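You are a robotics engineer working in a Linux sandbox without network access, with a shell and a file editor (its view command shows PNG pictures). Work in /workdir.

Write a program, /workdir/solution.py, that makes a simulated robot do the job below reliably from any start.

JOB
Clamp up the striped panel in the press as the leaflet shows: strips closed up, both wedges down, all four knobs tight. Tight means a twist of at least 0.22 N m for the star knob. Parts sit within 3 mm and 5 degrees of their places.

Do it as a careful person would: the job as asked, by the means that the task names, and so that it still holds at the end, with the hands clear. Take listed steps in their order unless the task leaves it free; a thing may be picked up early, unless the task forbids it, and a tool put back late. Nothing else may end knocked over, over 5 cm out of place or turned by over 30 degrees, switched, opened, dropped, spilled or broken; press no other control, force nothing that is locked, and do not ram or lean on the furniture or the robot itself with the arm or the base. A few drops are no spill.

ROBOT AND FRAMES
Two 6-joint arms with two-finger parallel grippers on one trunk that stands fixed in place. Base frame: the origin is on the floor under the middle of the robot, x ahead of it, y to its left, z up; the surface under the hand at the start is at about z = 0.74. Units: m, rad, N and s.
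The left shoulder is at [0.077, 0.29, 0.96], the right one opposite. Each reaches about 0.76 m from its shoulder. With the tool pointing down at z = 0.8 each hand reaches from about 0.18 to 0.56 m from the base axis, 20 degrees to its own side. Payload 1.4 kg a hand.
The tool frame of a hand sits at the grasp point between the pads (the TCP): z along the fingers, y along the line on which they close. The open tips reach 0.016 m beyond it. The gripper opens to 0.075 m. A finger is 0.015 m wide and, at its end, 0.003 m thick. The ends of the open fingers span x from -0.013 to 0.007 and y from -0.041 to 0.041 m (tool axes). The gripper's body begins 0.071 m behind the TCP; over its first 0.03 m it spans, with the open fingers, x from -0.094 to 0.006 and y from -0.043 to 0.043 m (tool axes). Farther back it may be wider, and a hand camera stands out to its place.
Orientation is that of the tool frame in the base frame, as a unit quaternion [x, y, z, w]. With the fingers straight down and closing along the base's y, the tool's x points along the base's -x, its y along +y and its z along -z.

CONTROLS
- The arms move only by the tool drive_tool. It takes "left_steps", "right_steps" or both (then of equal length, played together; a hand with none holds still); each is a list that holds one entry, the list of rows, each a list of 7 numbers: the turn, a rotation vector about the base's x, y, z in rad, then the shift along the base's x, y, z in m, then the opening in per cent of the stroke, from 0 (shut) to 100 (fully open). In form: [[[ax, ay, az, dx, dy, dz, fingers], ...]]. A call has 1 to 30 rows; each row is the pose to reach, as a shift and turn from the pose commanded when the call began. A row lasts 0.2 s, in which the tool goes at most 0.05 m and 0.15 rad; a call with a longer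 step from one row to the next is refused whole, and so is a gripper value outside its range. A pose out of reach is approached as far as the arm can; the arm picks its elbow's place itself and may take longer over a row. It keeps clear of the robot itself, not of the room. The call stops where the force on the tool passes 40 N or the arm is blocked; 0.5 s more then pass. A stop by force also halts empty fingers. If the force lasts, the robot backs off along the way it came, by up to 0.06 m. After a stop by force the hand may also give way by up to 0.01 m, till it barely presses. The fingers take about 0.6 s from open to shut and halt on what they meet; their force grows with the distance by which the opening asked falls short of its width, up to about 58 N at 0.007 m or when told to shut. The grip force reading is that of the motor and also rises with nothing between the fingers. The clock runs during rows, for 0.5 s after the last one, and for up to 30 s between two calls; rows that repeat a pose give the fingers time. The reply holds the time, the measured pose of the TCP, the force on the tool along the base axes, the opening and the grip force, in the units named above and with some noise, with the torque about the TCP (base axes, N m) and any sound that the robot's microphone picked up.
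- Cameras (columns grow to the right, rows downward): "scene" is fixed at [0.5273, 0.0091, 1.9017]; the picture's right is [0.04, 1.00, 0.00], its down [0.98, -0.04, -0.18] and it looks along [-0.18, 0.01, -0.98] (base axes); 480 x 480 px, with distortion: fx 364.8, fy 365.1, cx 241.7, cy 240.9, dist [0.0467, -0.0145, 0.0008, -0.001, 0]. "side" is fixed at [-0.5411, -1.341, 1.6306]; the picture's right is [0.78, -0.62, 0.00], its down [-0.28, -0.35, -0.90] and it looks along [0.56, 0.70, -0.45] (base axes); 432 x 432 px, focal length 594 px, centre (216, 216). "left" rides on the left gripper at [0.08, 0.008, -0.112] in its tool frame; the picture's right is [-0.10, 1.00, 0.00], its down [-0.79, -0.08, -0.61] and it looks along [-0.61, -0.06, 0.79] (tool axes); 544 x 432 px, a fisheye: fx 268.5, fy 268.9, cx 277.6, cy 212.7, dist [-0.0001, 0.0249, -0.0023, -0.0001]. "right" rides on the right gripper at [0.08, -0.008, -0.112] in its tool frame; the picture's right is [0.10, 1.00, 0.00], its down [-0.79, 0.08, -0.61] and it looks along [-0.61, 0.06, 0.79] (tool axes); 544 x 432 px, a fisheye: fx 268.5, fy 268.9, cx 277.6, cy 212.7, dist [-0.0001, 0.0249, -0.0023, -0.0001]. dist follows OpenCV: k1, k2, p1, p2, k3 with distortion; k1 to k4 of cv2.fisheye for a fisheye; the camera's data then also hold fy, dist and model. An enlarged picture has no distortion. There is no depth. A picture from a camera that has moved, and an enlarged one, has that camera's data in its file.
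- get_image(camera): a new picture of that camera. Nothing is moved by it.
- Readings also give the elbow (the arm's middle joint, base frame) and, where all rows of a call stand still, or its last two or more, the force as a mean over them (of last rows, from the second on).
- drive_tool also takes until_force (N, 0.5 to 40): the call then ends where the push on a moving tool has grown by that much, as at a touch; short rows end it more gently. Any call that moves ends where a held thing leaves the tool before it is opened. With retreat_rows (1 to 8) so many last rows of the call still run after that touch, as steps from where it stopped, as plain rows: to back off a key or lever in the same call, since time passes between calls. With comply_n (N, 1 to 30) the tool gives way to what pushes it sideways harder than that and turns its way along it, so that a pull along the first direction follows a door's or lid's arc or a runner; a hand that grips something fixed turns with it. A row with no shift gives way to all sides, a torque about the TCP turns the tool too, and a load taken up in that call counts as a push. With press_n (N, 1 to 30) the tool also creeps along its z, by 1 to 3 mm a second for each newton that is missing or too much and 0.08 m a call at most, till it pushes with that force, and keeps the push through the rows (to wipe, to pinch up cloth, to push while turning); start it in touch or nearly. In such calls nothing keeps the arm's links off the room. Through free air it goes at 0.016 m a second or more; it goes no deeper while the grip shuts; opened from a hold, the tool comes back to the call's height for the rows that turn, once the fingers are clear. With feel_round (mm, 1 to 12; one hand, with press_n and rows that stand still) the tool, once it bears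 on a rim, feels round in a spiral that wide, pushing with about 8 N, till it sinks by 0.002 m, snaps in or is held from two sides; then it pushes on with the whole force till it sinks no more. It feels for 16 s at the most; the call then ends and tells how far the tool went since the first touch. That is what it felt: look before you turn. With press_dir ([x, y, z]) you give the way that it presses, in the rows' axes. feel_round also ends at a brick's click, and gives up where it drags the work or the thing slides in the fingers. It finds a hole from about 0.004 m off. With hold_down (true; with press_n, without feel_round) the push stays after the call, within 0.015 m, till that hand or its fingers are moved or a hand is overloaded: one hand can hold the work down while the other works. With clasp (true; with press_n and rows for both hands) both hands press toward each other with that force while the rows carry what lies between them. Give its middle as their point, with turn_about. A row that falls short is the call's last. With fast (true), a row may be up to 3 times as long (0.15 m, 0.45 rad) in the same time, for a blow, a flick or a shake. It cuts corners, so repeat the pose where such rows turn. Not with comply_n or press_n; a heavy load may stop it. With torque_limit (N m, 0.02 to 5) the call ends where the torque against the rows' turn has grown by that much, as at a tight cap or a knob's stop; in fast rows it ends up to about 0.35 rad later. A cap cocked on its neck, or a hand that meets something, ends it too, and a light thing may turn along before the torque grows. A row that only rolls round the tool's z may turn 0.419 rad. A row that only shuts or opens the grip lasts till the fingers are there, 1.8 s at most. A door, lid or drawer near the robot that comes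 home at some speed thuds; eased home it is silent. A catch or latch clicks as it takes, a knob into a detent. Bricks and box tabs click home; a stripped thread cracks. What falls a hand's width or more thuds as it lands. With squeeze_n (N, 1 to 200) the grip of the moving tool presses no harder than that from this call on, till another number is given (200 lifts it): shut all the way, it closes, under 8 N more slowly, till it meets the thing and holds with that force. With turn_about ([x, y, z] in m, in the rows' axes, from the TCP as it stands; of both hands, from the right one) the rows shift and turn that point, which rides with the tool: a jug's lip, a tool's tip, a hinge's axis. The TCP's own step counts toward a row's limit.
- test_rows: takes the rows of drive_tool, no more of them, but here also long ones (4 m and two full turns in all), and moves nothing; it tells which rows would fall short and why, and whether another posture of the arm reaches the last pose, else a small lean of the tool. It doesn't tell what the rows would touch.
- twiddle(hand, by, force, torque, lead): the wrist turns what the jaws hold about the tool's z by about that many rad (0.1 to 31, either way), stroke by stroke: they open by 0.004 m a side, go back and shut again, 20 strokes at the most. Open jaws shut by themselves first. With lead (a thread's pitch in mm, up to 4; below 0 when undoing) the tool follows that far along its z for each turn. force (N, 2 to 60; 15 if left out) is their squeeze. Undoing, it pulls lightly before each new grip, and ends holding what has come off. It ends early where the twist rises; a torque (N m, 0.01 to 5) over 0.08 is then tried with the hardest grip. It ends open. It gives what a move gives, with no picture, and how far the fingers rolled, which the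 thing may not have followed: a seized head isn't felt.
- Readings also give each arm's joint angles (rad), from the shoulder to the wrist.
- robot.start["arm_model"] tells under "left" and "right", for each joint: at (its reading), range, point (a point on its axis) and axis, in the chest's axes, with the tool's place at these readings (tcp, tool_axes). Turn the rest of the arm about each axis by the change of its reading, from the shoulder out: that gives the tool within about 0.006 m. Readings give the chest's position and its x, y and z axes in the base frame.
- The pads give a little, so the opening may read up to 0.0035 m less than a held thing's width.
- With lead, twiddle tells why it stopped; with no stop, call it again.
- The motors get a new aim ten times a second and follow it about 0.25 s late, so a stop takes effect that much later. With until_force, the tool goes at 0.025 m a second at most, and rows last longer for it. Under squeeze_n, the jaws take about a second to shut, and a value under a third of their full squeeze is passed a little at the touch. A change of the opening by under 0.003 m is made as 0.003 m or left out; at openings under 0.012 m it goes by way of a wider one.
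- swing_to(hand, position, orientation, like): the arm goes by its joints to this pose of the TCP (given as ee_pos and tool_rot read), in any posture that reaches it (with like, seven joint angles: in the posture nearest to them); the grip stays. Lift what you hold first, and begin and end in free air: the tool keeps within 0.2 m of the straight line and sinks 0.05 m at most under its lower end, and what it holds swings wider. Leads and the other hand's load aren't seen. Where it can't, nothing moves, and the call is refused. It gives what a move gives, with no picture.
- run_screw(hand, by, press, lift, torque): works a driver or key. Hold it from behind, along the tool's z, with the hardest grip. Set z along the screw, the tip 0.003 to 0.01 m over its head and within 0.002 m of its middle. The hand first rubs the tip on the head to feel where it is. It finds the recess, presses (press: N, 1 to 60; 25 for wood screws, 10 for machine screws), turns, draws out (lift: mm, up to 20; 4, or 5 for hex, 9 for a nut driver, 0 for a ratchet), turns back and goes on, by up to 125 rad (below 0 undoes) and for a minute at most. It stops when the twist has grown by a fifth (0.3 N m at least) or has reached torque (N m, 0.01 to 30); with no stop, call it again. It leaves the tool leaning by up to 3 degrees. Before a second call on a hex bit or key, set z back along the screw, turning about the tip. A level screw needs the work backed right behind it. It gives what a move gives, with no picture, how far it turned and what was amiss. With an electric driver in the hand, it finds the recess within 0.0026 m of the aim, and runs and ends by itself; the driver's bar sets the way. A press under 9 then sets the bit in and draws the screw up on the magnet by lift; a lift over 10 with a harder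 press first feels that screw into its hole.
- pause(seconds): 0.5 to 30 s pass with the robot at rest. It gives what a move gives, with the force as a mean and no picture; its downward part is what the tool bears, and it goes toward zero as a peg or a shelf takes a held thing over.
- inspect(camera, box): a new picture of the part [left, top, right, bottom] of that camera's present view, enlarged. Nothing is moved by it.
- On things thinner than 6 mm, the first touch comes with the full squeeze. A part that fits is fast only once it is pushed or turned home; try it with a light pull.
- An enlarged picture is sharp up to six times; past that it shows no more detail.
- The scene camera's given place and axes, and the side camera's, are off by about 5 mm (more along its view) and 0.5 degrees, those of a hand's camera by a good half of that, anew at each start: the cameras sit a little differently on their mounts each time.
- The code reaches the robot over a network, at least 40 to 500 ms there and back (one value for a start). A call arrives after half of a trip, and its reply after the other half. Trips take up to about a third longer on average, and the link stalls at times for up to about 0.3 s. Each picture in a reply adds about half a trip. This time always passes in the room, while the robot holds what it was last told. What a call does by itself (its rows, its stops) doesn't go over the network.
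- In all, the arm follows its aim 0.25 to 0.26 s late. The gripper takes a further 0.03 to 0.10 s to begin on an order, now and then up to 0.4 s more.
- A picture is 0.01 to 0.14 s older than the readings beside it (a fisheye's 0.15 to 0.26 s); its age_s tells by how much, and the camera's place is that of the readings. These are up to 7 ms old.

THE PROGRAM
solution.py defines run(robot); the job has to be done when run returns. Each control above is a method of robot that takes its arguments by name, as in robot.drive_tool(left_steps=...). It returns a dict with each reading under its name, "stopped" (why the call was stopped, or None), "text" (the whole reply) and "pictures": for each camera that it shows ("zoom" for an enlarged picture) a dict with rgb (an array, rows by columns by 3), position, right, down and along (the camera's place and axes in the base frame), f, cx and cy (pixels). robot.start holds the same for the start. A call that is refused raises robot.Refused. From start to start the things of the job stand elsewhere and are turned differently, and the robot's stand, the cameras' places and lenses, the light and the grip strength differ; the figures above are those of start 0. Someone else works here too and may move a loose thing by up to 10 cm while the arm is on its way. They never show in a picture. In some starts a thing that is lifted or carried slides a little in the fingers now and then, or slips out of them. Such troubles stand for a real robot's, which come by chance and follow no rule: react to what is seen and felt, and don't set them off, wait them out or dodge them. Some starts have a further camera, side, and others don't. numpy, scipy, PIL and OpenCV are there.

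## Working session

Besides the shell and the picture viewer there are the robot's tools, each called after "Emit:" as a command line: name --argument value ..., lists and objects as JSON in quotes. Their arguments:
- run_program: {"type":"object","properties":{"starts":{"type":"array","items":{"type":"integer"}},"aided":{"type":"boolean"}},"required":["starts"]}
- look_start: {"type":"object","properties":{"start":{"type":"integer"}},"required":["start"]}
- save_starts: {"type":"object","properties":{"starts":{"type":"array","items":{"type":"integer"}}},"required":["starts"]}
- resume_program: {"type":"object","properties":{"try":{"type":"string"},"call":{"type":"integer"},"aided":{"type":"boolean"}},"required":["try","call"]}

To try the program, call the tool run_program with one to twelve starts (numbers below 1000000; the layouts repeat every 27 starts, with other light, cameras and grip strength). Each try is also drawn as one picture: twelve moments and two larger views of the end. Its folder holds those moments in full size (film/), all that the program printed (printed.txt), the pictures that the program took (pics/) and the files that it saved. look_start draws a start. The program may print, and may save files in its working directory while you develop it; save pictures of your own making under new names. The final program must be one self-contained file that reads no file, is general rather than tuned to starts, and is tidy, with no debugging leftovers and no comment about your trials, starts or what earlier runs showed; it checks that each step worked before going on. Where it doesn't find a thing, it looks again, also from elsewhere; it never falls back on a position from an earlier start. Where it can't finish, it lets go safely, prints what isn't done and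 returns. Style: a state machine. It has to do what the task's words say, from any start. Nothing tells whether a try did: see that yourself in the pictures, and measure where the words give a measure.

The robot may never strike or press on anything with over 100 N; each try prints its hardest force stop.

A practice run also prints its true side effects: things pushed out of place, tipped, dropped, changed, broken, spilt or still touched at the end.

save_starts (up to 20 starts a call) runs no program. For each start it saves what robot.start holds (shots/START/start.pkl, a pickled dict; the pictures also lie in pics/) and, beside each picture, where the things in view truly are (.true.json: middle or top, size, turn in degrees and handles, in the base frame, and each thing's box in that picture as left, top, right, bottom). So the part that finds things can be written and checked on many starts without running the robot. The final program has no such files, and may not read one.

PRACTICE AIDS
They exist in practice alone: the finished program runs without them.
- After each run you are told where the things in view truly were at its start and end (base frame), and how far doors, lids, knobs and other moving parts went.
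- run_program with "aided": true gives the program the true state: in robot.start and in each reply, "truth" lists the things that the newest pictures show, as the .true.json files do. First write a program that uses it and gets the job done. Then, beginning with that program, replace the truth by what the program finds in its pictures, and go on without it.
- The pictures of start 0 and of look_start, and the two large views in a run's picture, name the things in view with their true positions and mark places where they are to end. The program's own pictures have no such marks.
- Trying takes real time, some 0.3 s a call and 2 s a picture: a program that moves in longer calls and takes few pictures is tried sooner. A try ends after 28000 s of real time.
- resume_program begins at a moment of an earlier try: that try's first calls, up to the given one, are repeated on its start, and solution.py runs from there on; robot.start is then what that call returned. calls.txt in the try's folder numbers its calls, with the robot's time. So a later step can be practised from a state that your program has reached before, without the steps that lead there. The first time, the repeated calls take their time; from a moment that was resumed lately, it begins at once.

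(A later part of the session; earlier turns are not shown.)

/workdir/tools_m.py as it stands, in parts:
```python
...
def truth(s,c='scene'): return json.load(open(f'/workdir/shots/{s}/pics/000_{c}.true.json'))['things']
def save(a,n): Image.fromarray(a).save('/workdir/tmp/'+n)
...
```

```bash
cd /workdir && cat src/e_survey.py; grep -n "SURVEY\|MISSING\|TROUBLE" runs/055_start298/notes.txt | cut -c1-260 | head -20; ls runs/055_start298/pics | head -20
```

```text
# ---------------------------------------------------------------- surveying the bench

WEIGHT = {"wide ash": 1.0, "narrow ash": 0.65, "wide walnut": 0.8, "narrow walnut": 0.6, "bar": 1.0, "wedge": 0.2, "knob": 0.2}
COUNT = {"wide ash": 2, "narrow ash": 2, "wide walnut": 1, "narrow walnut": 2, "bar": 2, "wedge": 2, "knob": 4}
CELL = 0.002
# Each wood against the mat, in logarithms: its brightness, its red over green and its green over blue.
WOODS = {"ash": (0.84, 0.22, 0.06), "walnut": (0.03, 0.40, 0.04), "bar": (0.53, 0.36, 0.25)}


# The tilts toward +x, each after a spin, at which a small part comes to rest when it topples.
TOPPLED = {"wedge": [(np.pi / 2, 0), (1.416, np.pi), (np.pi / 2, np.pi / 2), (np.pi / 2, -np.pi / 2), (np.pi, 0)],
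           "knob": [(np.pi / 4, np.pi / 6), (np.pi / 2, np.pi / 6), (np.pi, np.pi / 6)]}


def grounded(shape, R):
    """The pose with that turn in which the shape lies on z = 0, centred over the origin."""
    return Pose(-(R @ shape.middle) * [1, 1, 0] - (shape.skin @ R[2]).min() * Z, R)


def rests(kind):
    """The ways in which a part can lie: as it should, and then toppled or, if it is long, on its edge."""
    turns = [rot(tilt * Y) @ rot(spin * Z) for tilt, spin in TOPPLED[kind]] if kind in TOPPLED else [rot(np.pi / 2 * X)]
    return [Pose()] + [grounded(SHAPES[kind], R) for R in turns]


RESTS = {kind: rests(kind) for kind in WEIGHT}


def all_round(place, rests, turns=8):
    """Poses on the level place for each of the rests, turned every way."""
    return [Pose.flat(*place, 2 * np.pi * k / turns) @ rest for rest in rests for k in range(turns)]


class Thing:
    def __init__(self, kind, pose, shape=None):
        self.kind, self.pose, self.shape, self.weight = kind, pose, shape or SHAPES[kind], WEIGHT.get(kind, 0)
        self.sighted = self.examined = self.groove_known = self.settled = False
        self.misses, self.stud, self.turned, self.twist, self.drag = 0, None, 0.0, 0.0, []

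    @property
    def doubt(self):
        """How far off its pose may be; less once a hand's camera has sighted it."""
        return lying(0.001, 0.0003 / self.shape.radius + 0.003) * (1 if self.sighted else 2.5) if self.weight else FIXED

    @property
    def middle(self):
        return self.pose(self.shape.middle)

    @property
    def rest(self):
        """How the thing lies: its pose in a level frame under it."""
        return min(RESTS[self.kind], key=lambda rest: (self.pose @ rest.inv).tilt)

    @property
    def toppled(self):
        return self.rest.tilt > 0

    @property
    def place(self):
        return (self.pose @ self.rest.inv).p

    @property
    def off_bench(self):
        return self.place[2] > BENCH + 0.006

    def holds(self, points):
        return np.any([depth_in(self.pose.inv(points), solid) > 0 for solid in self.shape.solids], 0)

    def gap(self, shape, pose, beyond):
        """How near another shape at that pose comes to this thing."""
        return gap_between(self.shape, shape, self.pose.inv @ pose, beyond)


def grid(reach_x, reach_y, step):
    return np.array([[x, y, 0] for x in np.arange(-reach_x, reach_x, step) for y in np.arange(-reach_y, reach_y, step)])


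def sweep(view, camera, shape, poses, shifts):
    """The one of the poses, with the one of the shifts, at which the shape's edges best meet those in the picture."""
    best = (-1, None)
    for pose in poses:
        eye = pose.inv(camera.p)
        P, T = shape.edges(eye)
        keep = np.flatnonzero(~shape.hides(P, eye))
        keep = keep[::len(keep) // 150 + 1]
        C = camera.inv(pose(P[keep]))
        tangent = np.einsum("nij,nj->ni", view.gradient(C), T[keep] @ pose.R.T @ camera.R)
        facing = np.round(np.arctan2(tangent[:, 0], -tangent[:, 1]) * 8 / np.pi).astype(int) % 8
        uv = np.round(view.pixels(C + (shifts @ camera.R)[:, None])).astype(int).clip(0, view.size - 1)
        score = np.exp(-view.edge_maps[facing, uv[..., 1], uv[..., 0]] ** 2 / 3).mean(1)
        best = max(best, (score.max(), pose.shifted(shifts[score.argmax()])), key=lambda e: e[0])
    return best[1]


def prism(outline, height):
    """An upright solid on the bench over the outline."""
    foot = outline * [1, 1, 0] + BENCH * Z
    return Shape(curves=[line_samples(a + height * Z, b + height * Z, 0.01) for a, b in zip(foot, np.roll(foot, 1, 0))],
                 solids=[np.r_[foot, foot + height * Z]])


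def blur(image, sigma):
    return cv2.GaussianBlur(np.float32(image), (0, 0), sigma)


class Plan:
    """The scene camera's pictures, redrawn from straight above at one height and sorted by colour against the mat."""

    def __init__(self, views, camera, corner, height):
        self.camera, self.corner, self.level = camera, corner, BENCH + height
        rows, columns = np.mgrid[:750, :1220]
        C = camera.inv(self.place(rows / 2 - 0.25, columns / 2 - 0.25))
        image = np.zeros(C.shape, np.float32)
        for view in views:
            uv, shown = np.float32(view.pixels(C)), view.shows(C, 1)
            image[shown] = cv2.remap(view.rgb, uv[..., 0], uv[..., 1], cv2.INTER_LINEAR)[shown]
        self.fine = np.log(image[..., :2].mean(-1) + 20)
        image = np.log(cv2.resize(image, None, fx=0.5, fy=0.5, interpolation=cv2.INTER_AREA) + 6)
        red = image[..., 0] - image[..., 1]
        mat = np.abs(red - np.percentile(red, 25)) < 0.12
        for _ in range(2):
            usual = blur(image * mat[..., None], 20) / (blur(mat, 20)[..., None] + 1e-9)
            self.colour = np.where(blur(mat, 20)[..., None] > 1e-4, image - usual, 1)
            red = self.colour[..., 0] - self.colour[..., 1]
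            mat &= (np.abs(red) < 0.1) & (np.abs(self.colour[..., 1]) < 0.35)
        bright = self.colour[..., 1]
        foreign = np.maximum(np.clip((red - 0.09) / 0.12, 0, 1), np.clip((bright - 0.35) / 0.15, 0, 1))
        traits = np.stack([bright, red, self.colour[..., 1] - self.colour[..., 2]], -1)
        likeness = np.array([1 / (1 + (((traits - wood) / [0.15, 0.1, 0.06]) ** 2).sum(-1)) ** 3 for wood in WOODS.values()])
        self.tones = dict(zip(WOODS, foreign * likeness / likeness.sum(0)), any=foreign)
        self.tones["wedge"] = foreign - self.tones["walnut"]
        self.tones["knob"] = np.maximum(foreign, np.clip(-bright / 0.3, 0, 1))
        _, labels, stats, _ = cv2.connectedComponentsWithStats(cv2.erode(np.uint8(mat), np.ones((3, 3))))
        large = np.flatnonzero(stats[1:, cv2.CC_STAT_AREA] > 3000) + 1
        outline = cv2.boxPoints(cv2.minAreaRect(np.argwhere(np.isin(labels, large))[:, ::-1].astype(np.int32)))
        self.outline = self.place(*outline.T[::-1])
        self.mat = cv2.fillConvexPoly(np.zeros(mat.shape, np.uint8), np.int32(np.round(outline)), 1) > 0
        self.known = np.zeros(mat.shape, bool)

    def place(self, row, column):
        return np.stack(np.broadcast_arrays(self.corner[0] + row * CELL, self.corner[1] + column * CELL, self.level), -1)

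    def shadow(self, shape, pose, grow=0):
        """The cells that a shape covers, as the camera sees it."""
        mask = np.zeros(self.mat.shape, np.uint8)
        for piece in shape.pieces:
            ray = pose(piece) - self.camera.p
            cells = ((self.camera.p + ray * (self.level - self.camera.p[2]) / ray[:, 2:])[:, :2] - self.corner) / CELL
            cv2.fillConvexPoly(mask, cv2.convexHull(np.int32(np.round(cells[:, ::-1] * 16))), 1, shift=4)
        return cv2.dilate(mask, cv2.getStructuringElement(cv2.MORPH_ELLIPSE, (2 * grow + 1,) * 2)) > 0

    def contrast(self, tone):
        """Positive on that tone, negative off it, and zero off the mat or under what is already known."""
        area = 0.4 * self.mat + 0.6 * cv2.dilate(np.uint8(self.mat), np.ones((19, 19)))
        return np.float32((2 * self.tones[tone] - 1) * area * ~self.known)

    def fills(self, thing):
        """How well the thing's shadow stands out from the mat, with bare mat all round."""
        inner, outer = (self.shadow(thing.shape, thing.pose, grow) for grow in (0, 3))
        own = self.contrast(thing.kind.split()[-1])
        filled, around = np.maximum(own, self.contrast("any"))[inner], np.minimum(own, self.contrast("any"))[outer & ~inner]
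        return (filled.sum() / (len(filled) + 1) - around.sum() / (len(around) + 1)) / 2

    def rods(self, tone, length):
        """Poses at which a rod of that length and tone seems to lie."""
        contrast, n = self.contrast(tone), int(length / CELL) - 2 | 1
        best, yaws = np.full(contrast.shape, -1, np.float32), np.zeros(contrast.shape)
        for yaw in np.arange(0, 180, 2):
            turn = cv2.getRotationMatrix2D((305, 187), -float(yaw), 1) + [[0, 0, 55], [0, 0, 173]]
            turned = cv2.warpAffine(contrast, turn, (720, 720))
            body, ends = cv2.blur(turned, (11, n)), cv2.blur(turned, (9, 5))
            sides = cv2.blur(turned, (3, n))
            score = (body - 0.15 * (np.roll(ends, n // 2 + 8, 0) + np.roll(ends, -n // 2 - 7, 0))
                     - 0.1 * (np.roll(sides, 13, 1) + np.roll(sides, -13, 1)))
            score = cv2.warpAffine(cv2.blur(score, (5, 5)), turn, contrast.shape[::-1], flags=cv2.WARP_INVERSE_MAP | cv2.INTER_LINEAR)
            yaws[score > best] = np.radians(yaw)
            best = np.maximum(best, score)
        return [Pose.flat(*self.place(*at)[:2], BENCH, yaws[at]) for at in self.peaks(best, 0.4, 10)]

    def lumps(self, tone, radius):
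        """Places at which a round lump of that size and tone seems to lie."""
        r = np.hypot(*np.mgrid[-20:21, -20:21]) * CELL
        inside, around = r < radius, (r > radius + 0.011) & (r < radius + 0.02)
        score = cv2.filter2D(self.contrast(tone), -1, inside / inside.sum() - 0.7 * around / around.sum())
        return [np.r_[self.place(*at)[:2], BENCH] for at in self.peaks(score, 0.6, 5)]

    def rings(self):
        """Places of a bright ring with a dark eye, as on a knob."""
        r = np.hypot(*np.mgrid[-13:14, -13:14])
        eye, bright, dark = (cv2.filter2D(self.fine, -1, zone / zone.sum()) for zone in (r < 3.3, (r > 4.4) & (r < 6), (r > 8) & (r < 13)))
        score = np.minimum(bright - eye, bright - dark) * np.kron(self.contrast("any") != 0, np.ones((2, 2)))
        places = [self.place(row / 2 - 0.25, column / 2 - 0.25) for row, column in self.peaks(score, 0.2, 8)]
        return [Pose.flat(*(place + 0.0035 * (self.camera.p - place))[:2], BENCH) for place in places]

    def strangers(self):
        """The outlines of whatever lies on the mat and is not yet known."""
        free = cv2.erode(np.uint8(self.mat & ~self.known), np.ones((7, 7)), borderValue=1)
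        blobs = cv2.morphologyEx(np.uint8(self.tones["any"] > 0.5) * free, cv2.MORPH_OPEN, np.ones((5, 5)))
        return [self.place(*cv2.convexHull(contour)[:, 0].T[::-1])
                for contour in cv2.findContours(blobs, cv2.RETR_EXTERNAL, cv2.CHAIN_APPROX_SIMPLE)[0] if cv2.contourArea(contour) > 40]

    @staticmethod
    def peaks(score, least, most):
        cells = np.argwhere((score > least) & (score >= cv2.dilate(score, np.ones((11, 11)))))
        return sorted(map(tuple, cells), key=lambda at: -score[at])[:most]


class Survey:
    """Finds the things on the bench with the scene camera."""

    def __init__(self, robot):
        self.robot, self.camera, self.views, self.mat = robot, None, [], None

    def photograph(self, press=None):
        """Take the whole picture and enlargements of the bench round the press, which is found first if need be."""
        whole = View(self.robot.get_image(camera="scene")["pictures"]["scene"])
        self.views, camera = [whole], self.camera or whole.given
        guesses = [Pose.flat(0.5, 0, BENCH, yaw) for yaw in np.radians(np.arange(-15, 16, 3))]
        pose = press.pose if press else sweep(whole, camera, SHAPES["press"], guesses, grid(0.2, 0.25, 0.005))
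        for x in (-0.26, 0.05):
            for y in (-0.64, -0.345, -0.05, 0.245):
                uv = whole.pixels(camera.inv(box(x, x + 0.31, y, y + 0.295, 0, 0.02) + pose.p))
                low, high = np.clip(uv.min(0) - 2, 0, whole.size), np.clip(uv.max(0) + 2, 0, whole.size)
                if (high - low).min() > 20:
                    self.views.append(View(self.robot.inspect(camera="scene", box=[int(a) for a in (*low, *high)])["pictures"]["zoom"]))
        return pose

    def find_press(self):
        press = Item(SHAPES["press"], self.photograph(), lying(0.004, 0.02))
        match = Match(self.views, self.views[0].given, 0.012 * np.eye(6)[:, 2:3], [press]).search()
        if press.agree < 0.6:
            raise Trouble("the press is not in view")
        self.camera = match.camera
        return Thing("press", press.pose)

    def fit(self, kind, pose, spread, others):
        """The thing of that kind that fits best near the pose, and the share of its edges that is seen there."""
        item = Item(SHAPES[kind], pose, spread)
        near = [Item(other.shape, other.pose, measured=False) for other in others if other.gap(item.shape, pose, 0.1) < 0.1]
        Match(self.views, self.camera, FIXED, [item] + near).search(2, 240)
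        return Thing(kind, item.pose), item.quality * min(item.seen / 30, 1)

    def find_leaflet(self, press):
        guesses = [Pose.flat(*press.pose((0.24, 0, 0)), yaw) for yaw in np.radians(np.arange(-30, 31, 2))]
        pose = sweep(self.views[0], self.camera, SHAPES["leaflet"], guesses, grid(0.12, 0.28, 0.005))
        item = Item(SHAPES["leaflet"], pose, lying(0.004, 0.02))
        Match(self.views[:1], self.camera, FIXED, [item]).search()
        return [Thing("leaflet", item.pose)] if item.agree > 0.5 else []

    def find_loose(self, press, placed):
        """The leaflet, the parts that are not yet in the press, and whatever else stands on the mat."""
        found = self.find_leaflet(press)
        plan = Plan(self.views, self.camera, press.pose.p[:2] - [0.27, 0.66], 0.018)
        for thing in [press] + placed + found:
            plan.known |= plan.shadow(thing.shape, thing.pose, 2)
        taken = np.zeros(plan.known.shape, bool)

        def wanted(kind):
            return sum(other.kind == kind for other in found + placed) < COUNT[kind]

        def standing(kind):
            if kind == "knob":
                return [(kind, pose, lying(0.0015, 0.3)) for pose in plan.rings()]
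            return [(kind, pose, lying(0.003, 0.2)) for place in plan.lumps(kind, 0.014)
                    for pose in all_round(place + 0.015 * (self.camera.p - place) * [1, 1, 0], [Pose()])]

        def toppled(kind):
            places = plan.lumps(kind, 0.014) + [pose.p for pose in plan.rings() if kind == "knob"]
            return [(kind, pose, lying(0.004, 0.2)) for place in places for pose in all_round(place, RESTS[kind][1:])]

        def choose(guesses, least):
            rated = []
            for kind, pose, spread in guesses:
                thing, agree = self.fit(kind, pose, spread, [press] + found)
                rated.append((agree + plan.fills(thing) - 0.1 * thing.toppled, thing))
                note("  guess", kind, thing.pose.p[:2] * 1e3, round(np.degrees(thing.pose.yaw)), round(agree, 2), round(plan.fills(thing), 2))  #D
            for quality, thing in sorted(rated, key=lambda e: -e[0]):
                if quality > least and wanted(thing.kind) and taken[plan.shadow(thing.shape, thing.pose)].mean() < 0.4:
                    found.append(thing)
                    thing.quality = quality  #D
                    taken[plan.shadow(thing.shape, thing.pose)] = True
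                    plan.known |= plan.shadow(thing.shape, thing.pose, 1)

        choose([(kind, pose @ rest, lying(0.004, 0.015)) for wood in WOODS for pose in plan.rods(wood, 0.272 if wood == "bar" else 0.24)
                for kind in COUNT if kind.endswith(wood) and wanted(kind) for rest in RESTS[kind]], 1.0)
        for kind in ("knob", "wedge"):
            choose(standing(kind), 1.5)
        choose([guess for kind in TOPPLED if wanted(kind) for guess in standing(kind) + toppled(kind)], 1.0)
        self.plan = plan  #D
        self.mat = faces(np.r_[plan.outline - Z, plan.outline + Z])
        return found + [Thing("stranger", Pose(), prism(outline, 0.12)) for outline in plan.strangers()]
1:STATE SURVEY 0 0.0
347:SURVEY [('press', 0), ('leaflet', 0), ('narrow ash', 1.9), ('wide walnut', 1.9), ('wide ash', 1.9), ('bar', 1.9), ('bar', 1.9), ('wide ash', 1.8), ('narrow ash', 1.8), ('narrow walnut', 1.6), ('knob', 1.7), ('knob', 1.7), ('knob', 1.6), ('wedge', 2.0), ('w
348:MISSING ['narrow walnut'] 
445:TROUBLE the fingers missed the narrow walnut
447:STATE SURVEY 97 203.1
836:SURVEY [('press', 0), ('leaflet', 0), ('wide walnut', 1.9), ('narrow ash', 1.9), ('bar', 1.9), ('wide ash', 1.9), ('bar', 1.8), ('narrow ash', 1.8), ('narrow walnut', 1.5), ('knob', 1.7), ('knob', 1.7), ('knob', 1.6), ('wedge', 2.0), ('wedge', 1.9), ('knob
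837:MISSING ['narrow walnut'] 
854:TROUBLE the left arm cannot reach
863:STATE SURVEY 128 266.6
945:SURVEY [('press', 0), ('leaflet', 0), ('wide walnut', 1.9), ('narrow ash', 1.9), ('bar', 1.9), ('wide ash', 1.9), ('bar', 1.8), ('narrow walnut', 1.8), ('narrow ash', 1.8), ('knob', 1.7), ('knob', 1.7), ('knob', 1.6), ('knob', 1.6), ('wedge', 2.0), ('wedge
946:MISSING ['narrow walnut'] 
1168:SURVEY [('press', 0), ('leaflet', 0), ('bar', 1.9), ('bar', 1.9), ('wide ash', 1.9), ('knob', 1.7), ('knob', 1.6), ('knob', 1.6), ('knob', 1.6), ('wedge', 1.9), ('wedge', 1.9), ('stranger', 0), ('stranger', 0), ('stranger', 0), ('stranger', 0)]
1169:MISSING ['narrow walnut'] 
1206:TROUBLE the narrow walnut is not where it was expected
1208:STATE SURVEY 293 585.2
1268:SURVEY [('press', 0), ('leaflet', 0), ('bar', 1.9), ('bar', 1.9), ('wide ash', 1.9), ('knob', 1.7), ('knob', 1.7), ('knob', 1.6), ('knob', 1.5), ('wedge', 2.0), ('wedge', 1.9), ('stranger', 0), ('stranger', 0), ('stranger', 0), ('stranger', 0)]
1269:MISSING [] 
1279:TROUBLE the narrow walnut is not where it was expected
1281:STATE SURVEY 311 625.0
1343:SURVEY [('press', 0), ('leaflet', 0), ('bar', 1.9), ('bar', 1.9), ('wide ash', 1.9), ('knob', 1.7), ('knob', 1.7), ('knob', 1.6), ('knob', 1.5), ('wedge', 2.0), ('wedge', 1.9), ('stranger', 0), ('stranger', 0), ('stranger', 0), ('stranger', 0)]
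000_left.json
000_left.png
000_right.json
000_right.png
000_scene.json
000_scene.png
000_side.json
000_side.png
003_scene.json
003_scene.png
004_zoom.json
004_zoom.png
005_zoom.json
005_zoom.png
006_zoom.json
006_zoom.png
007_zoom.json
007_zoom.png
008_zoom.json
008_zoom.png
```

```bash
cd /workdir && grep -n "guess" runs/055_start298/notes.txt | head -45 | cut -c1-200; sed -n 425,446p runs/055_start298/notes.txt | cut -c1-260;  sed -n 838,863p runs/055_start298/notes.txt | cut -c1-260; cat tmp/s4.py; python - <<E
from PIL import Image
import glob
fs=sorted(glob.glob('runs/055_start298/pics/0[01]*_zoom.png'))[:8]
print(fs)
ims=[Image.open(f) for f in fs]; print([i.size for i in ims])
E
```

```text
2:  guess wide ash [429.61 418.92] 0 0.88 0.97
3:  guess wide ash [427.49 427.27] 0 0.54 0.96
4:  guess narrow ash [429.58 413.91] 0 0.68 0.55
5:  guess narrow ash [428.28 414.69] 0 0.53 0.42
6:  guess wide ash [428.64 295.6 ] 0 0.92 0.96
7:  guess wide ash [428.85 297.79] 0 0.37 0.56
8:  guess narrow ash [428.61 290.52] 0 0.69 0.55
9:  guess narrow ash [428.59 297.78] 0 0.38 0.56
10:  guess wide ash [ 438.63 -216.79] 0 0.67 0.7
11:  guess wide ash [ 433.97 -198.68] 0 0.69 0.5
12:  guess narrow ash [ 438.72 -211.86] 0 1.0 0.94
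13:  guess narrow ash [ 437.69 -198.75] 0 0.66 0.51
14:  guess wide ash [435.17 239.38] 0 0.53 0.74
15:  guess wide ash [435.01 240.7 ] 0 0.55 0.96
16:  guess narrow ash [435.27 234.42] 0 0.81 0.95
17:  guess narrow ash [434.33 244.43] -1 0.54 0.97
18:  guess wide ash [432.81 264.16] 21 0.2 0.33
19:  guess wide ash [425.7  274.55] 21 0.16 0.29
20:  guess narrow ash [433.3  263.07] 22 0.17 0.29
21:  guess narrow ash [428.72 274.68] 21 0.19 0.28
22:  guess wide walnut [ 424.24 -272.89] 178 0.97 0.96
23:  guess wide walnut [ 420.73 -270.29] 179 0.42 0.38
24:  guess narrow walnut [ 424.23 -273.77] 179 0.61 0.52
25:  guess narrow walnut [ 421.53 -270.77] 179 0.43 0.4
26:  guess wide walnut [538.46 132.76] 178 0.74 0.6
27:  guess wide walnut [531.53 123.93] 179 0.39 0.5
28:  guess narrow walnut [538.55 136.89] 178 0.86 0.69
29:  guess narrow walnut [536.08 125.37] 178 0.41 0.46
30:  guess wide walnut [522.88 471.16] 159 0.73 0.36
31:  guess wide walnut [516.92 454.5 ] 163 0.3 0.41
32:  guess narrow walnut [522.52 471.41] 163 0.43 0.41
33:  guess narrow walnut [514.9  448.22] 163 0.3 0.23
34:  guess wide walnut [447.87 123.71] 11 0.2 0.21
35:  guess wide walnut [446.36 130.28] 12 0.23 0.14
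36:  guess narrow walnut [449.15 116.87] 12 0.28 0.08
37:  guess narrow walnut [446.5  131.84] 12 0.25 0.14
38:  guess wide walnut [522.34  93.03] 150 0.14 0.13
39:  guess wide walnut [517.71  84.56] 150 0.13 0.12
40:  guess narrow walnut [521.64  91.36] 150 0.15 0.12
41:  guess narrow walnut [518.7   85.18] 150 0.16 0.11
42:  guess wide walnut [383.26  52.95] 58 0.09 0.12
43:  guess wide walnut [372.47  59.73] 58 0.07 0.08
44:  guess narrow walnut [381.74  53.99] 58 0.11 0.1
45:  guess narrow walnut [372.16  59.12] 58 0.11 0.08
46:  guess bar [ 433.21 -396.44] 0 0.92 0.97
  pic 15
strip 0 short 8.7944 slack [8.9  8.77] []
move right 4 dq [  0.68  -2.05  21.49 -13.23   6.81  -3.13] dp [-1.79 -2.29 -4.47] F [ 6.6  3.5 -1.9] [0.04 0.03 0.1 ] w 0.05
  still moving [ 0.55 -0.62  0.1 ] 1.0178
look right agree 0.9437 cam [-0.05  0.51  0.7   0.62  0.74  1.24] [('press', 512, 0.98, 0.0), ('narrow ash', 71, 1.0, 1.0), ('wide walnut', 109, 0.82, 0.79), ('wide ash', 186, 0.98, 0.97), ('bar', 49, 0.75, 0.69), ('narrow ash', 52, 0.98, 0.88), ('narrow walnu
  pic 16
strip 0 short 8.8334 slack [8.87 8.6 ] []
STATE LAY_STRIP 85 168.2
FETCH narrow walnut left lean 0.0  cost 15.4549 1.6373 [0.54 0.14 0.74] 0.0 direct
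move right 25 dq [ 9.2  -4.85 -3.9   4.83  1.46 11.15] dp [1.68 0.71 1.76] F [ 1.6 -2.6  2.2] [ 0.04  0.05 -0.03] w 0.05
move left 22 dq [  2.94   3.87 -10.28   4.21  -2.78   1.89] dp [ 0.8  -2.11  0.77] F [3.1 0.5 1.6] [ 0.07  0.08 -0.08] w 0.0355
  on edge? narrow walnut 0.6246 0.4777
   -> 0.6246 0.4777 0.0
look left agree 0.8464 cam [-0.43 -0.94  0.1   2.4   0.86 -0.85] [('press', 760, 0.89, 0.0), ('wide ash', 142, 0.98, 0.96), ('narrow ash', 132, 0.8, 0.79), ('narrow walnut', 209, 0.62, 0.48)]
  pic 17
pick narrow walnut seen off [ 1.72  0.01  0.    0.    0.   -0.08] 0.55
move left 4 dq [ -0.2  -24.17 -23.87  54.04 -22.61   2.11] dp [-1.72 -3.27 18.68] F [ 3.5 -0.2  7.5] [-0.1   0.01 -0.04] w 0.0356
move left 11 dq [ -5.05 -63.99 -19.4   91.88 -59.64   2.94] dp [-4.18 -6.38 38.77] F [ 1.1  2.3 15.3] [-0.23 -0.06 -0.02] w 0.0357
move left 14 dq [ -8.65 -87.19 -28.51 131.97 -88.15   0.18] dp [-5.53 -8.78 54.17] F [-8.7  5.  18.4] [-0.38 -0.28 -0.03] w 0.0357
gripped narrow walnut 0.0 0.028 off [  0.49 -22.24 -23.18]
TROUBLE the fingers missed the narrow walnut
STATE RECOVER 95 203.1
STATE LAY_STRIP 108 211.0
FETCH narrow walnut left lean 0.0  cost 15.4588 1.6957 [0.54 0.14 0.74] 0.0 direct
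move left 22 dq [  0.36 -11.17  32.57 -23.51   3.73  -0.4 ] dp [-2.29  1.02 -2.93] F [-2.5  0.6  2.3] [ 0.05 -0.01 -0.05] w 0.036
  still moving [-0.56  0.06 -0.76] 1.0648
look left agree 0.8549 cam [-0.12 -0.13 -0.04  0.55 -0.06  0.01] [('press', 759, 0.91, 0.0), ('wide ash', 141, 0.99, 0.93), ('narrow ash', 134, 0.76, 0.76), ('narrow walnut', 237, 0.66, 0.6)]
  pic 18
pick narrow walnut seen off [ 0.02  0.21  0.    0.    0.   -0.06] 0.63
move left 4 dq [ 1.   10.4  -4.76 -3.62  2.5   1.6 ] dp [ 0.29 -0.19 -3.83] F [-0.1 -0.2  1. ] [ 0.06  0.04 -0.06] w 0.036
move left 1 dq [ 0.04  3.18 -5.01  1.88 -1.14  0.47] dp [ 0.47 -0.33 -0.24] F [ 8.9 -2.7 -1.2] [0.09 0.07 0.05] w 0.036
move left 1 dq [-0.17 -3.3   7.25 -4.08  7.86  0.24] dp [-0.36  1.42 -0.58] F [ 1.7 -0.6  0.8] [0.01 0.1  0.  ] w 0.036
gripped narrow walnut 0.0252 0.028 off [0.13 2.31 0.1 ]
move left 3 dq [-1.15  0.12 -1.69  1.22 -0.   -1.5 ] dp [0.39 0.51 0.32] F [ 5.2 -0.9 -3.6] [-0.02 -0.02  0.05] w 0.0252
  retry narrow walnut 0.5755 0.2153
look left agree 0.8476 cam [ 0.41  0.81 -0.23  0.17 -0.58  0.65] [('press', 613, 0.86, 0.0), ('wide ash', 152, 0.98, 0.93), ('narrow ash', 131, 0.81, 0.72), ('narrow walnut', 232, 0.75, 0.57)]
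  pic 19
  grasp change [  -0.34    0.97    5.4  -331.09   26.58   16.24]
TROUBLE the left arm cannot reach
STATE RECOVER 119 254.5
move left 6 dq [ 0.63  3.89 10.09 -8.11  0.02  0.52] dp [-1.09 -0.04 -4.18] F [ 3.2 -1.  -1.7] [-0.03  0.05  0.01] w 0.0252
move left 10 dq [-3.67  6.04 -0.27  5.58  2.26 -2.42] dp [-2.31  1.65 -2.17] F [-1.  -0.2  0.2] [0.06 0.13 0.  ] w 0.025
look left agree 0.7729 cam [ 0.14  0.1   0.26 -0.16 -0.67  1.06] [('press', 801, 0.72, 0.0), ('wide ash', 137, 0.98, 0.96), ('narrow ash', 131, 0.99, 0.98), ('narrow walnut', 230, 0.71, 0.48)]
  pic 20
  grasp change [-0.1   0.21 -0.23 -0.66 -4.31 -2.62]
move left 5 dq [ 0.42  1.77  2.06  4.07  0.35 -1.47] dp [-1.97 -0.32 -0.87] F [1.  0.4 1.9] [ 0.05  0.17 -0.01] w 0.025
move left 3 dq [ -0.11   5.52 -17.61  12.54  -3.31  -0.12] dp [ 2.02 -0.2   1.85] F [-0.4  0.4 -2.2] [ 0.05 -0.04 -0.01] w 0.035
STATE SURVEY 128 266.6
import sys,glob,re; sys.path.insert(0,'/workdir'); sys.path.insert(0,'/workdir/tmp')
from s3 import *
def pic(f):
    d=json.load(open(f)); d['rgb']=np.array(Image.open(f[:-4]+'png').convert('RGB')); return d
def tiles(run,before=None):
    """the last survey whose calls come before that call (or the first)"""
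    fs=sorted([f for f in glob.glob(f'/workdir/runs/{run}/pics/*.json') if 'true' not in f],key=lambda f:int(os.path.basename(f).split('_')[0])); n=[int(os.path.basename(f).split('_')[0]) for f in fs]
    idx=[i for i,f in enumerate(fs[:-6]) if f.endswith('scene.json') and n[i]>0 and all(g.endswith('zoom.json') for g in fs[i+1:i+6])]
    i=idx[0] if before is None else [i for i in idx if n[i]<before][-1]
    out=[pic(fs[i])]
    for f in fs[i+1:i+9]:
        if not f.endswith('zoom.json'): break
        out.append(pic(f))
    return out
if __name__=='__main__':
  for a in sys.argv[1:]:
    run,*b=a.split(':'); s=int(run.split('start')[1])%27
    if not b:
        T={}
        for cam in ('scene','side','left','right'):
            with suppress(Exception):
                for t in truth(s,cam): T[(t['name'],tuple(t.get('centre',[])))]=t
        check(f'{run}/{s}',tiles(run),list(T.values()))
    else:
        job,n,_=pickle.load(open(f'/workdir/runs/{run}/ck_{b[0]}.pkl','rb')); S=job.survey; tl=tiles(run,int(b[1])); S.views=[View(t) for t in tl]
        lines=[]; core.note=lambda *a:lines.append(' '.join(map(str,a))); t0=time.time()
        F=S.find_loose(job.press,job.placed); print(a,[(t.kind[0],round(t.quality,2),RESTS[t.kind].index(t.rest),(t.middle*1e3).round().tolist()) for t in F if t.kind in TOPPLED],f'{time.time()-t0:.0f}s')
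['runs/055_start298/pics/004_zoom.png', 'runs/055_start298/pics/005_zoom.png', 'runs/055_start298/pics/006_zoom.png', 'runs/055_start298/pics/007_zoom.png', 'runs/055_start298/pics/008_zoom.png', 'runs/055_start298/pics/009_zoom.png', 'runs/055_start298/pics/010_zoom.png', 'runs/055_start298/pics/011_zoom.png']
[(480, 480), (480, 480), (480, 480), (480, 480), (480, 480), (480, 480), (480, 480), (480, 480)]
```

```bash
cd /workdir && python - <<E
from PIL import Image
import glob
fs=sorted(glob.glob('runs/055_start298/pics/0[01]*_zoom.png'))[:8]
W=Image.new('RGB',(1440,1440))
for k,i in enumerate((2,3,6,7)):
    W.paste(Image.open(fs[i]).convert('RGB').resize((720,720)),((k%2)*720,(k//2)*720))
W.save('tmp/v.png')
E
cat tmp/s3.py
```

```text
import sys,glob; sys.path.insert(0,'/workdir')
from dev import *
import core,os
class Rep:
    def __init__(s,tiles): s.t=list(tiles); s.i=0
    def get_image(s,camera): s.i=0; return {'pictures':{'scene':s.t[0]}}
    def inspect(s,camera,box): s.i+=1; return {'pictures':{'zoom':s.t[min(s.i,len(s.t)-1)]}}
def check(name,tiles,T,show=False):
    lines=[]; core.note=lambda *a:lines.append(' '.join(map(str,a)))
    t0=time.time(); S=Survey(Rep(tiles)); press=S.find_press(); F=S.find_loose(press,[])
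    tt=[(k,p@Pose.flat(0,0,0,np.pi/2) if k=='wedge' else p) for k,p in true_things(T)]
    pp=press.pose.p; off=Pose.flat(.415+.05*round((pp[0]-.415)/.05),-.07+.05*round((pp[1]+.07)/.05),BENCH)@press.pose.inv
    out=[]; used=set()
    for t in F:
        if t.kind not in COUNT: continue
        p=off@t.pose; k,q=min(tt,key=lambda e:np.linalg.norm(e[1].p-p.p)); d=np.linalg.norm((q.p-p.p)[:2])*1e3
        dy=np.degrees(wrap(p.yaw-q.yaw,{'knob':np.pi/3,'wedge':2*np.pi}.get(k,np.pi))); used.add(id(q))
        out.append(f"{''.join(w[0] for w in t.kind.split())}{t.quality:.1f}"+('' if k==t.kind and d<4 and abs(dy)<(2 if t.shape.radius>.1 else 8) else f'[!{k} {d:.0f}mm {dy:.0f}]'))
    miss=[(k,p.p[:2]) for k,p in tt if id(p) not in used]
    print(name,' '.join(out),'MISS %s'%miss if miss else '',[t.kind for t in F if t.kind not in COUNT],f'{time.time()-t0:.0f}s',flush=True)
    if show: print('\n'.join(lines))
    return S,F
if __name__=='__main__':
  for s in eval(sys.argv[1]):
    L=pickle.load(open(f'/workdir/runs/008_start{s}/log.pkl','rb')); check(s,L['tiles'],L['truth'],len(sys.argv)>2)
```

View /workdir/tmp/v.png

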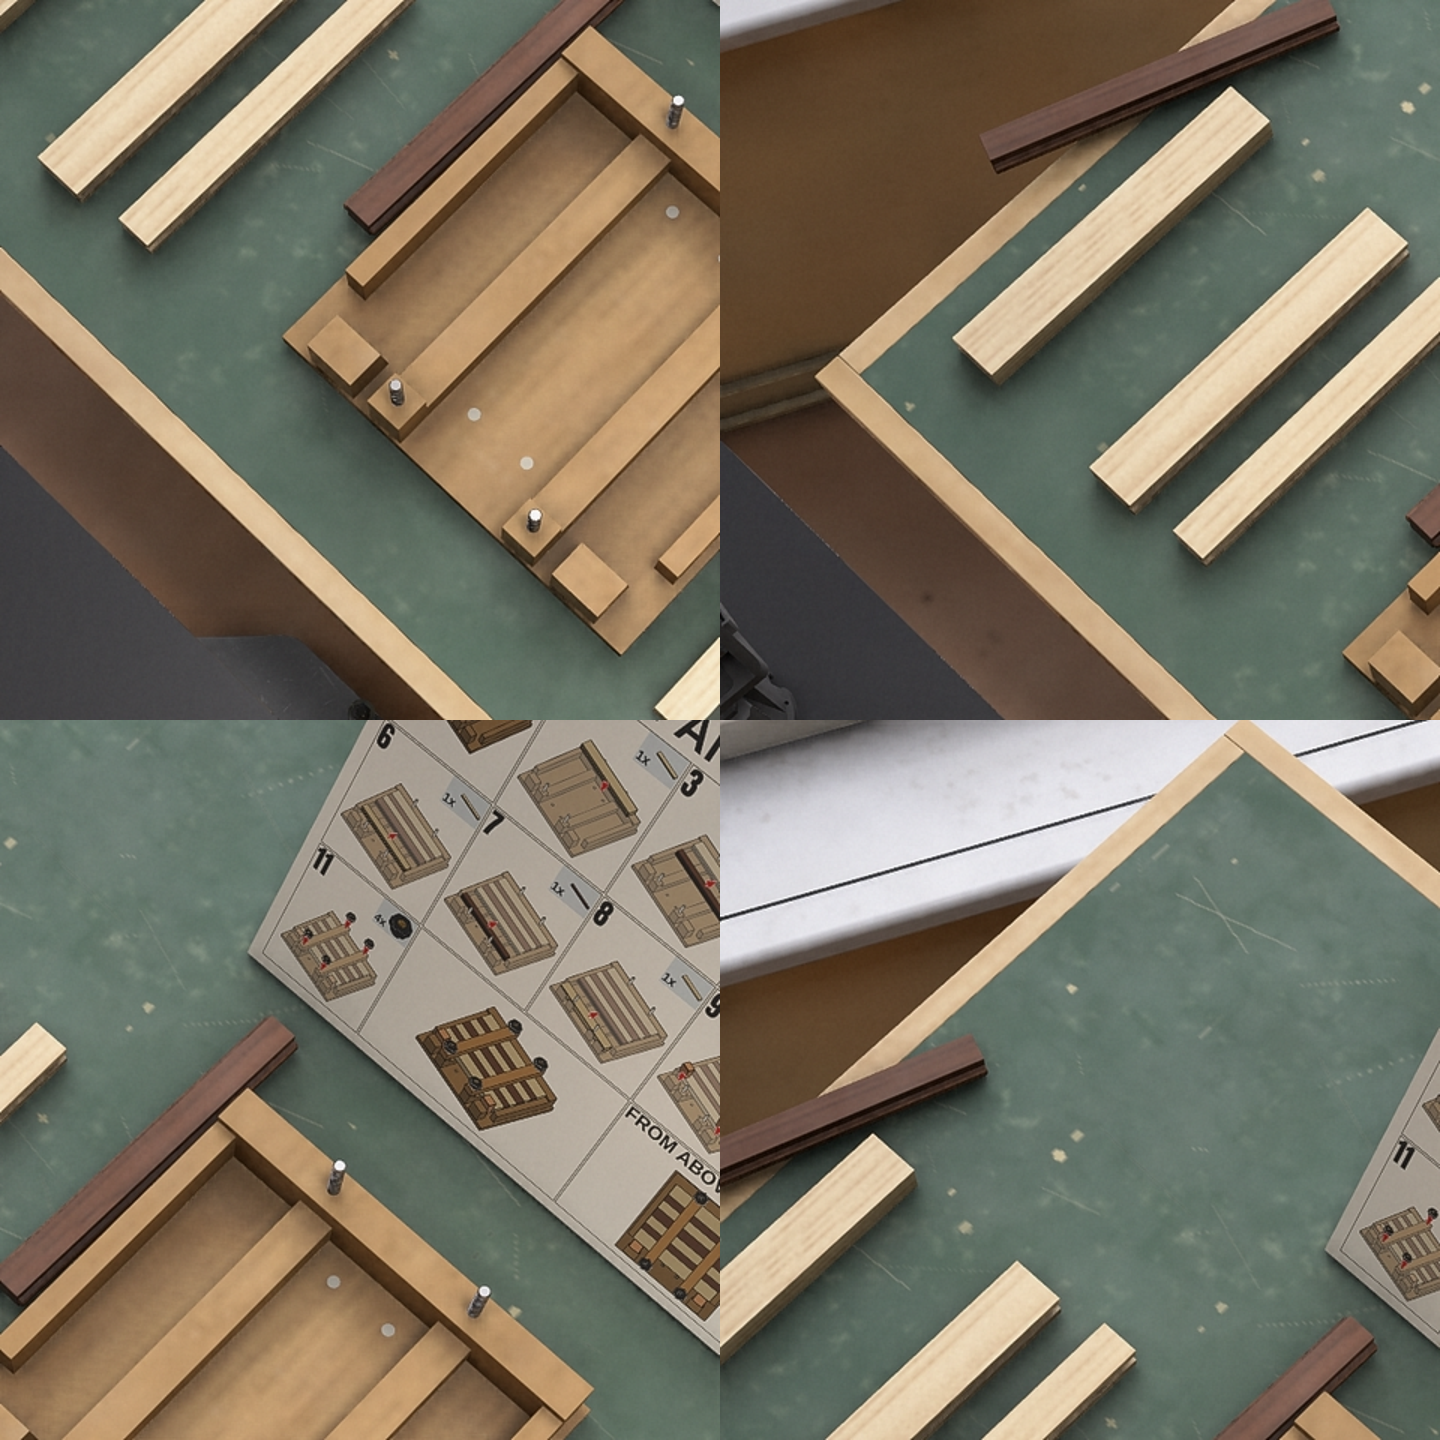

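```bash
cd /workdir && python - <<E
import glob,json,re,os
for d in sorted(glob.glob('runs/*_start*')):
    s=int(d.split('start')[1])
    if s%27==1 and os.path.exists(d+'/notes.txt'):
        L=open(d+'/notes.txt').read().split('\n')
        sv=[l for l in L if l.startswith('SURVEY') or l.startswith('MISSING')][:2]
        print(d,[l[:330] for l in sv], [l for l in L if l.startswith('TROUBLE')][:5])
import sys; sys.path.insert(0,'/workdir')
from dev import *
for t in truth(1,'scene'): print(t['name'],t.get('centre'),t.get('yaw',t.get('turn')))
E
cat src/c_fit.py
```

```text
runs/029_start1 [] []
runs/052_start244 ["SURVEY [('press', 0), ('leaflet', 0), ('wide ash', 2.0), ('wide ash', 2.0), ('narrow ash', 2.0), ('narrow ash', 1.9), ('wide walnut', 1.8), ('bar', 1.8), ('bar', 1.7), ('narrow walnut', 1.7), ('narrow walnut', 1.2), ('knob', 1.6), ('knob', 1.5), ('wedge', 2.0), ('wedge', 1.8), ('knob', 1.5), ('knob', 1.5), ('stranger', 0), ('str", 'MISSING [] '] ['TROUBLE the left arm cannot reach', 'TROUBLE a narrow walnut has been moved', 'TROUBLE the fingers missed the wedge']
runs/055_start298 ["SURVEY [('press', 0), ('leaflet', 0), ('narrow ash', 1.9), ('wide walnut', 1.9), ('wide ash', 1.9), ('bar', 1.9), ('bar', 1.9), ('wide ash', 1.8), ('narrow ash', 1.8), ('narrow walnut', 1.6), ('knob', 1.7), ('knob', 1.7), ('knob', 1.6), ('wedge', 2.0), ('wedge', 1.9), ('knob', 1.5), ('stranger', 0), ('stranger', 0), ('stranger',", "MISSING ['narrow walnut'] "] ['TROUBLE the fingers missed the narrow walnut', 'TROUBLE the left arm cannot reach', 'TROUBLE the narrow walnut is not where it was expected', 'TROUBLE the narrow walnut is not where it was expected', 'TROUBLE the narrow walnut is not where it was expected']
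wide ash strip [0.425, 0.296, 0.749] 0.0
narrow walnut strip [0.519, 0.476, 0.749] -21.0
narrow ash strip [0.439, -0.21, 0.749] 0.0
wide walnut strip [0.425, -0.271, 0.749] -1.0
narrow ash strip [0.432, 0.235, 0.749] 0.0
narrow walnut strip [0.536, 0.139, 0.749] -1.0
wide ash strip [0.425, 0.419, 0.749] -180.0
press wedge [0.462, -0.444, 0.763] 127.0
oak clamping bar [0.435, -0.336, 0.75] -90.0
press wedge [0.604, -0.327, 0.763] -109.0
oak clamping bar [0.435, -0.394, 0.75] -90.0
star knob [0.283, -0.495, 0.751] 73.0
star knob [0.458, -0.523, 0.751] -1.0
star knob [0.567, -0.481, 0.751] 94.0
star knob [0.375, -0.463, 0.751] -10.0
model divider [0.345, -0.623, 0.8] -90.0


# ---------------------------------------------------------------- matching shapes to pictures

FIXED = np.zeros((6, 0))
RANDOM = np.random.default_rng(1)


def lying(shift, turn):
    """The spread of a thing that may slide and turn on a level surface."""
    return np.diag([shift, shift, 0, 0, 0, turn])[:, [0, 1, 5]]


def loose(shift, turn):
    return np.diag(np.r_[np.broadcast_to(shift, 3), np.broadcast_to(turn, 3)])


class Item:
    """A shape in a match. The spread's columns are its one-sigma twists; a rider moves with the camera.

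    A match tells how much of its edges is in view (seen), which share of that meets an edge in the
    picture (agree), and that share for the edges that fix its least certain motion (firm).
    """

    def __init__(self, shape, pose, spread=FIXED, rides=False, measured=True, outline=False):
        self.shape, self.start, self.pose, self.spread = shape, pose, pose, spread
        self.rides, self.measured, self.outline = rides, measured, outline
        self.seen, self.agree, self.firm, self.found = 0, 0.0, 0.0, False

    @property
    def quality(self):
        return (self.agree + self.firm) / 2 if self.spread.size else self.agree


class Match:
    """Finds the camera's and the items' poses at which the items' edges meet those in the pictures."""

    def __init__(self, views, camera, spread, items):
        self.views, self.start, self.camera, self.spread, self.items = views, camera, camera, spread, items
        ends = np.cumsum([spread.shape[1]] + [item.spread.shape[1] for item in items])
        self.own = slice(0, ends[0])
        for item, a, b in zip(items, ends, ends[1:]):
            item.own = slice(a, b)
        self.z = np.zeros(ends[-1])
        self.cov = np.eye(ends[-1])
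        self.score = self.agree = 0.0
        self._place(self.z)
        self._sample()

    def _place(self, z):
        self.z = z
        self.camera = self.start.nudged(self.spread @ z[self.own])
        for item in self.items:
            item.pose = item.start.nudged(item.spread @ z[item.own])
            item.frame = self.start if item.rides else self.camera
            item.local = item.frame.inv @ item.pose

    def _sample(self):
        """Choose the edge points that are in view, each in the sharpest picture that shows it."""
        self.groups = []
        eyes = [item.local.inv for item in self.items]
        for item, eye in zip(self.items, eyes):
            if not item.measured:
                continue
            P, T = item.shape.edges(eye.p)
            C = item.local(P)
            which = np.full(len(P), -1)
            for k, view in sorted(enumerate(self.views), key=lambda e: e[1].focal[0]):
                which[view.shows(C)] = k
            keep = np.flatnonzero(which >= 0)
            for other, inward in zip(self.items, eyes):
                if len(keep) and not item.outline:
                    keep = keep[~other.shape.hides(inward(C[keep]), inward.p)]
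            for k, view in enumerate(self.views):
                mine = keep[which[keep] == k]
                if len(mine):
                    length = np.linalg.norm(view.pixels(item.local(P[mine] + 1e-3 * T[mine])) - view.pixels(C[mine]), axis=1)
                    self.groups.append((item, view, P[mine], T[mine], np.clip(length * 1.5, 0, 1)))

    def _project(self):
        """For each picture: the points' pixels, normals, weights, items and their motion per variable."""
        out = {}
        for item, view, P, T, weight in self.groups:
            C = item.local(P)
            uv, G = view.pixels(C), view.gradient(C)
            tangent = unit(np.einsum("nij,nj->ni", G, T @ item.local.R.T) + 1e-9)
            G = G @ item.frame.R.T
            J = np.zeros((len(P), 2, len(self.z)))
            lever = P @ item.pose.R.T
            J[..., item.own] = np.concatenate([G, np.cross(lever[:, None], G)], 2) @ item.spread
            if not item.rides:
                lever = lever + item.pose.p - self.camera.p
                J[..., self.own] = -np.concatenate([G, np.cross(lever[:, None], G)], 2) @ self.spread
            owner = np.full(len(P), self.items.index(item))
            out.setdefault(view, []).append((uv, np.c_[-tangent[:, 1], tangent[:, 0]], weight, owner, J))
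        return [(view, *(np.concatenate(x) for x in zip(*parts))) for view, parts in out.items()]

    def search(self, tries=3, crowd=1200):
        """Anneal a crowd of guesses on the edge maps, then refine the best distinct ones."""
        total = sum(len(group[2]) for group in self.groups)
        if total < 12:
            return self.refine()
        parts = []
        for view, uv, normal, weight, _, J in self._project():
            pick = RANDOM.random(len(uv)) < weight * 350 / total
            facing = np.round(np.arctan2(normal[pick, 1], normal[pick, 0]) * 8 / np.pi).astype(int) % 8
            parts.append((view, np.float32(uv[pick]), facing, np.float32(J[pick])))
        motion = np.concatenate([J.reshape(-1, len(self.z)) for *_, J in parts])
        _, size, axes = np.linalg.svd(motion / np.sqrt(max(len(motion), 1) / 2), full_matrices=False)
        axes, size = axes[size > 1.0], size[size > 1.0]
        if not len(size):
            return self.refine()
        parts = [(view, uv, facing, J @ np.float32(axes.T)) for view, uv, facing, J in parts]

        def cost(guesses, blur):
            misses = []
            for view, uv, facing, J in parts:
                at = (uv[..., None] + J @ np.float32(guesses.T) + 0.5).astype(np.int32)
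                x, y = np.clip(at[:, 0], 0, view.size[0] - 1), np.clip(at[:, 1], 0, view.size[1] - 1)
                misses.append(np.minimum(view.edge_maps[facing[:, None], y, x] / blur, 1))
            return np.concatenate(misses).mean(0) + 0.004 * (guesses ** 2).sum(1)

        guesses = RANDOM.normal(size=(2 * crowd, len(size))) * 1.2
        guesses[0] = 0
        for blur in np.geomspace(np.clip(size[0] * 0.6, 3, 14), 2.5, 6):
            best = guesses[np.argsort(cost(guesses, blur))[:crowd // 12]]
            step = np.minimum(blur * 0.45 / size, 0.6)
            guesses = np.r_[best, np.repeat(best, 11, 0) + RANDOM.normal(size=(11 * len(best), len(size))) * step]
        guesses = guesses[np.argsort(cost(guesses, 2.5))]
        results = []
        for _ in range(tries):
            if len(guesses):
                self._place(guesses[0] @ axes)
                self.refine((5, 3, 2))
                results.append((self.score, self.z))
                guesses = guesses[np.linalg.norm((guesses - guesses[0]) * size, axis=1) > 4]
        self._place(max(results, key=lambda r: r[0])[1])
        return self.refine((3, 2, 2))

    def brightness(self, C):
        """The pictures' brightness at points in the camera's frame, or NaN where they are hidden."""
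        points, shade = C.reshape(-1, 3), np.full(C.shape[:-1], np.nan).ravel()
        hidden = np.any([item.shape.hides(item.local.inv(points), item.local.inv.p) for item in self.items], 0)
        for view in self.views:
            uv, shown = np.float32(view.pixels(points)), view.shows(points) & ~hidden
            shade[shown] = cv2.remap(np.float32(view.rgb).mean(2), uv[:, :1], uv[:, 1:], cv2.INTER_LINEAR)[shown, 0]
        return shade.reshape(C.shape[:-1])

    def retry(self, item, starts, spread, margin=0.03):
        """Search for one item alone, from other starts and more widely, and keep what fits better by the margin."""
        others = [Item(other.shape, item.frame @ other.local, measured=False) for other in self.items if other is not item]
        rivals = [Item(item.shape, start, spread) for start in starts]
        for rival in rivals:
            Match(self.views, item.frame, FIXED, [rival] + others).search(3, 720)
        best = max(rivals, key=lambda rival: rival.quality * min(2 * rival.seen / item.seen, 1))
        if best.quality > item.quality + margin and best.agree > item.agree + margin and 2 * best.seen > item.seen:
            item.start, self.z[item.own] = best.pose, 0
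            self._place(self.z)
            self.refine()

    def refine(self, reaches=(5, 3, 2, 2)):
        """Robust least squares on the colour steps found across the edges."""
        self._sample()
        for item in self.items:
            item.seen, item.agree, item.firm = 0, 0.0, 0.0
        if not self.groups:
            return self
        for reach in reaches:
            rows = [(np.einsum("ni,nik->nk", normal, J), weight, owner, *view.edge_peaks(uv, normal, reach))
                    for view, uv, normal, weight, owner, J in self._project()]
            A, weight, owner, offset, strength = (np.concatenate(x) for x in zip(*rows))
            trust = np.minimum(strength / 10, 1) * (strength / np.maximum(strength[:, :1], 1e-6)) ** 0.5
            step = np.zeros(len(self.z))
            for width in np.geomspace(reach / 2, max(reach / 5, 0.5), 4):
                miss = offset - (A @ step)[:, None]
                pull = trust / (1 + (miss / width) ** 2) ** 2
                nearest = pull.argmax(1)[:, None]
                w = np.take_along_axis(pull, nearest, 1)[:, 0] * weight / max(width, 1.2) ** 2
                information = (A.T * w) @ A + np.eye(len(step))
                step = np.linalg.solve(information, A.T @ (w * np.take_along_axis(offset, nearest, 1)[:, 0]) - self.z)
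            self._place(self.z + step)
        hit = ((np.abs(offset - (A @ step)[:, None]) < 1.0) & (strength > 3)).any(1) * weight
        for k, item in enumerate(self.items):
            item.seen = weight[owner == k].sum()
            item.agree = hit[owner == k].sum() / max(item.seen, 1)
            mine = A[owner == k, item.own]
            if mine.size:
                whole, met = ((mine.T * w[owner == k]) @ mine + np.eye(mine.shape[1]) for w in (weight, hit))
                item.firm = np.linalg.eigvals(np.linalg.solve(whole, met)).real.min()
        self.cov = np.linalg.inv(information)
        self.agree = hit.sum() / max(weight.sum(), 1)
        self.score = self.agree - 0.002 * self.z @ self.z
        return self
```

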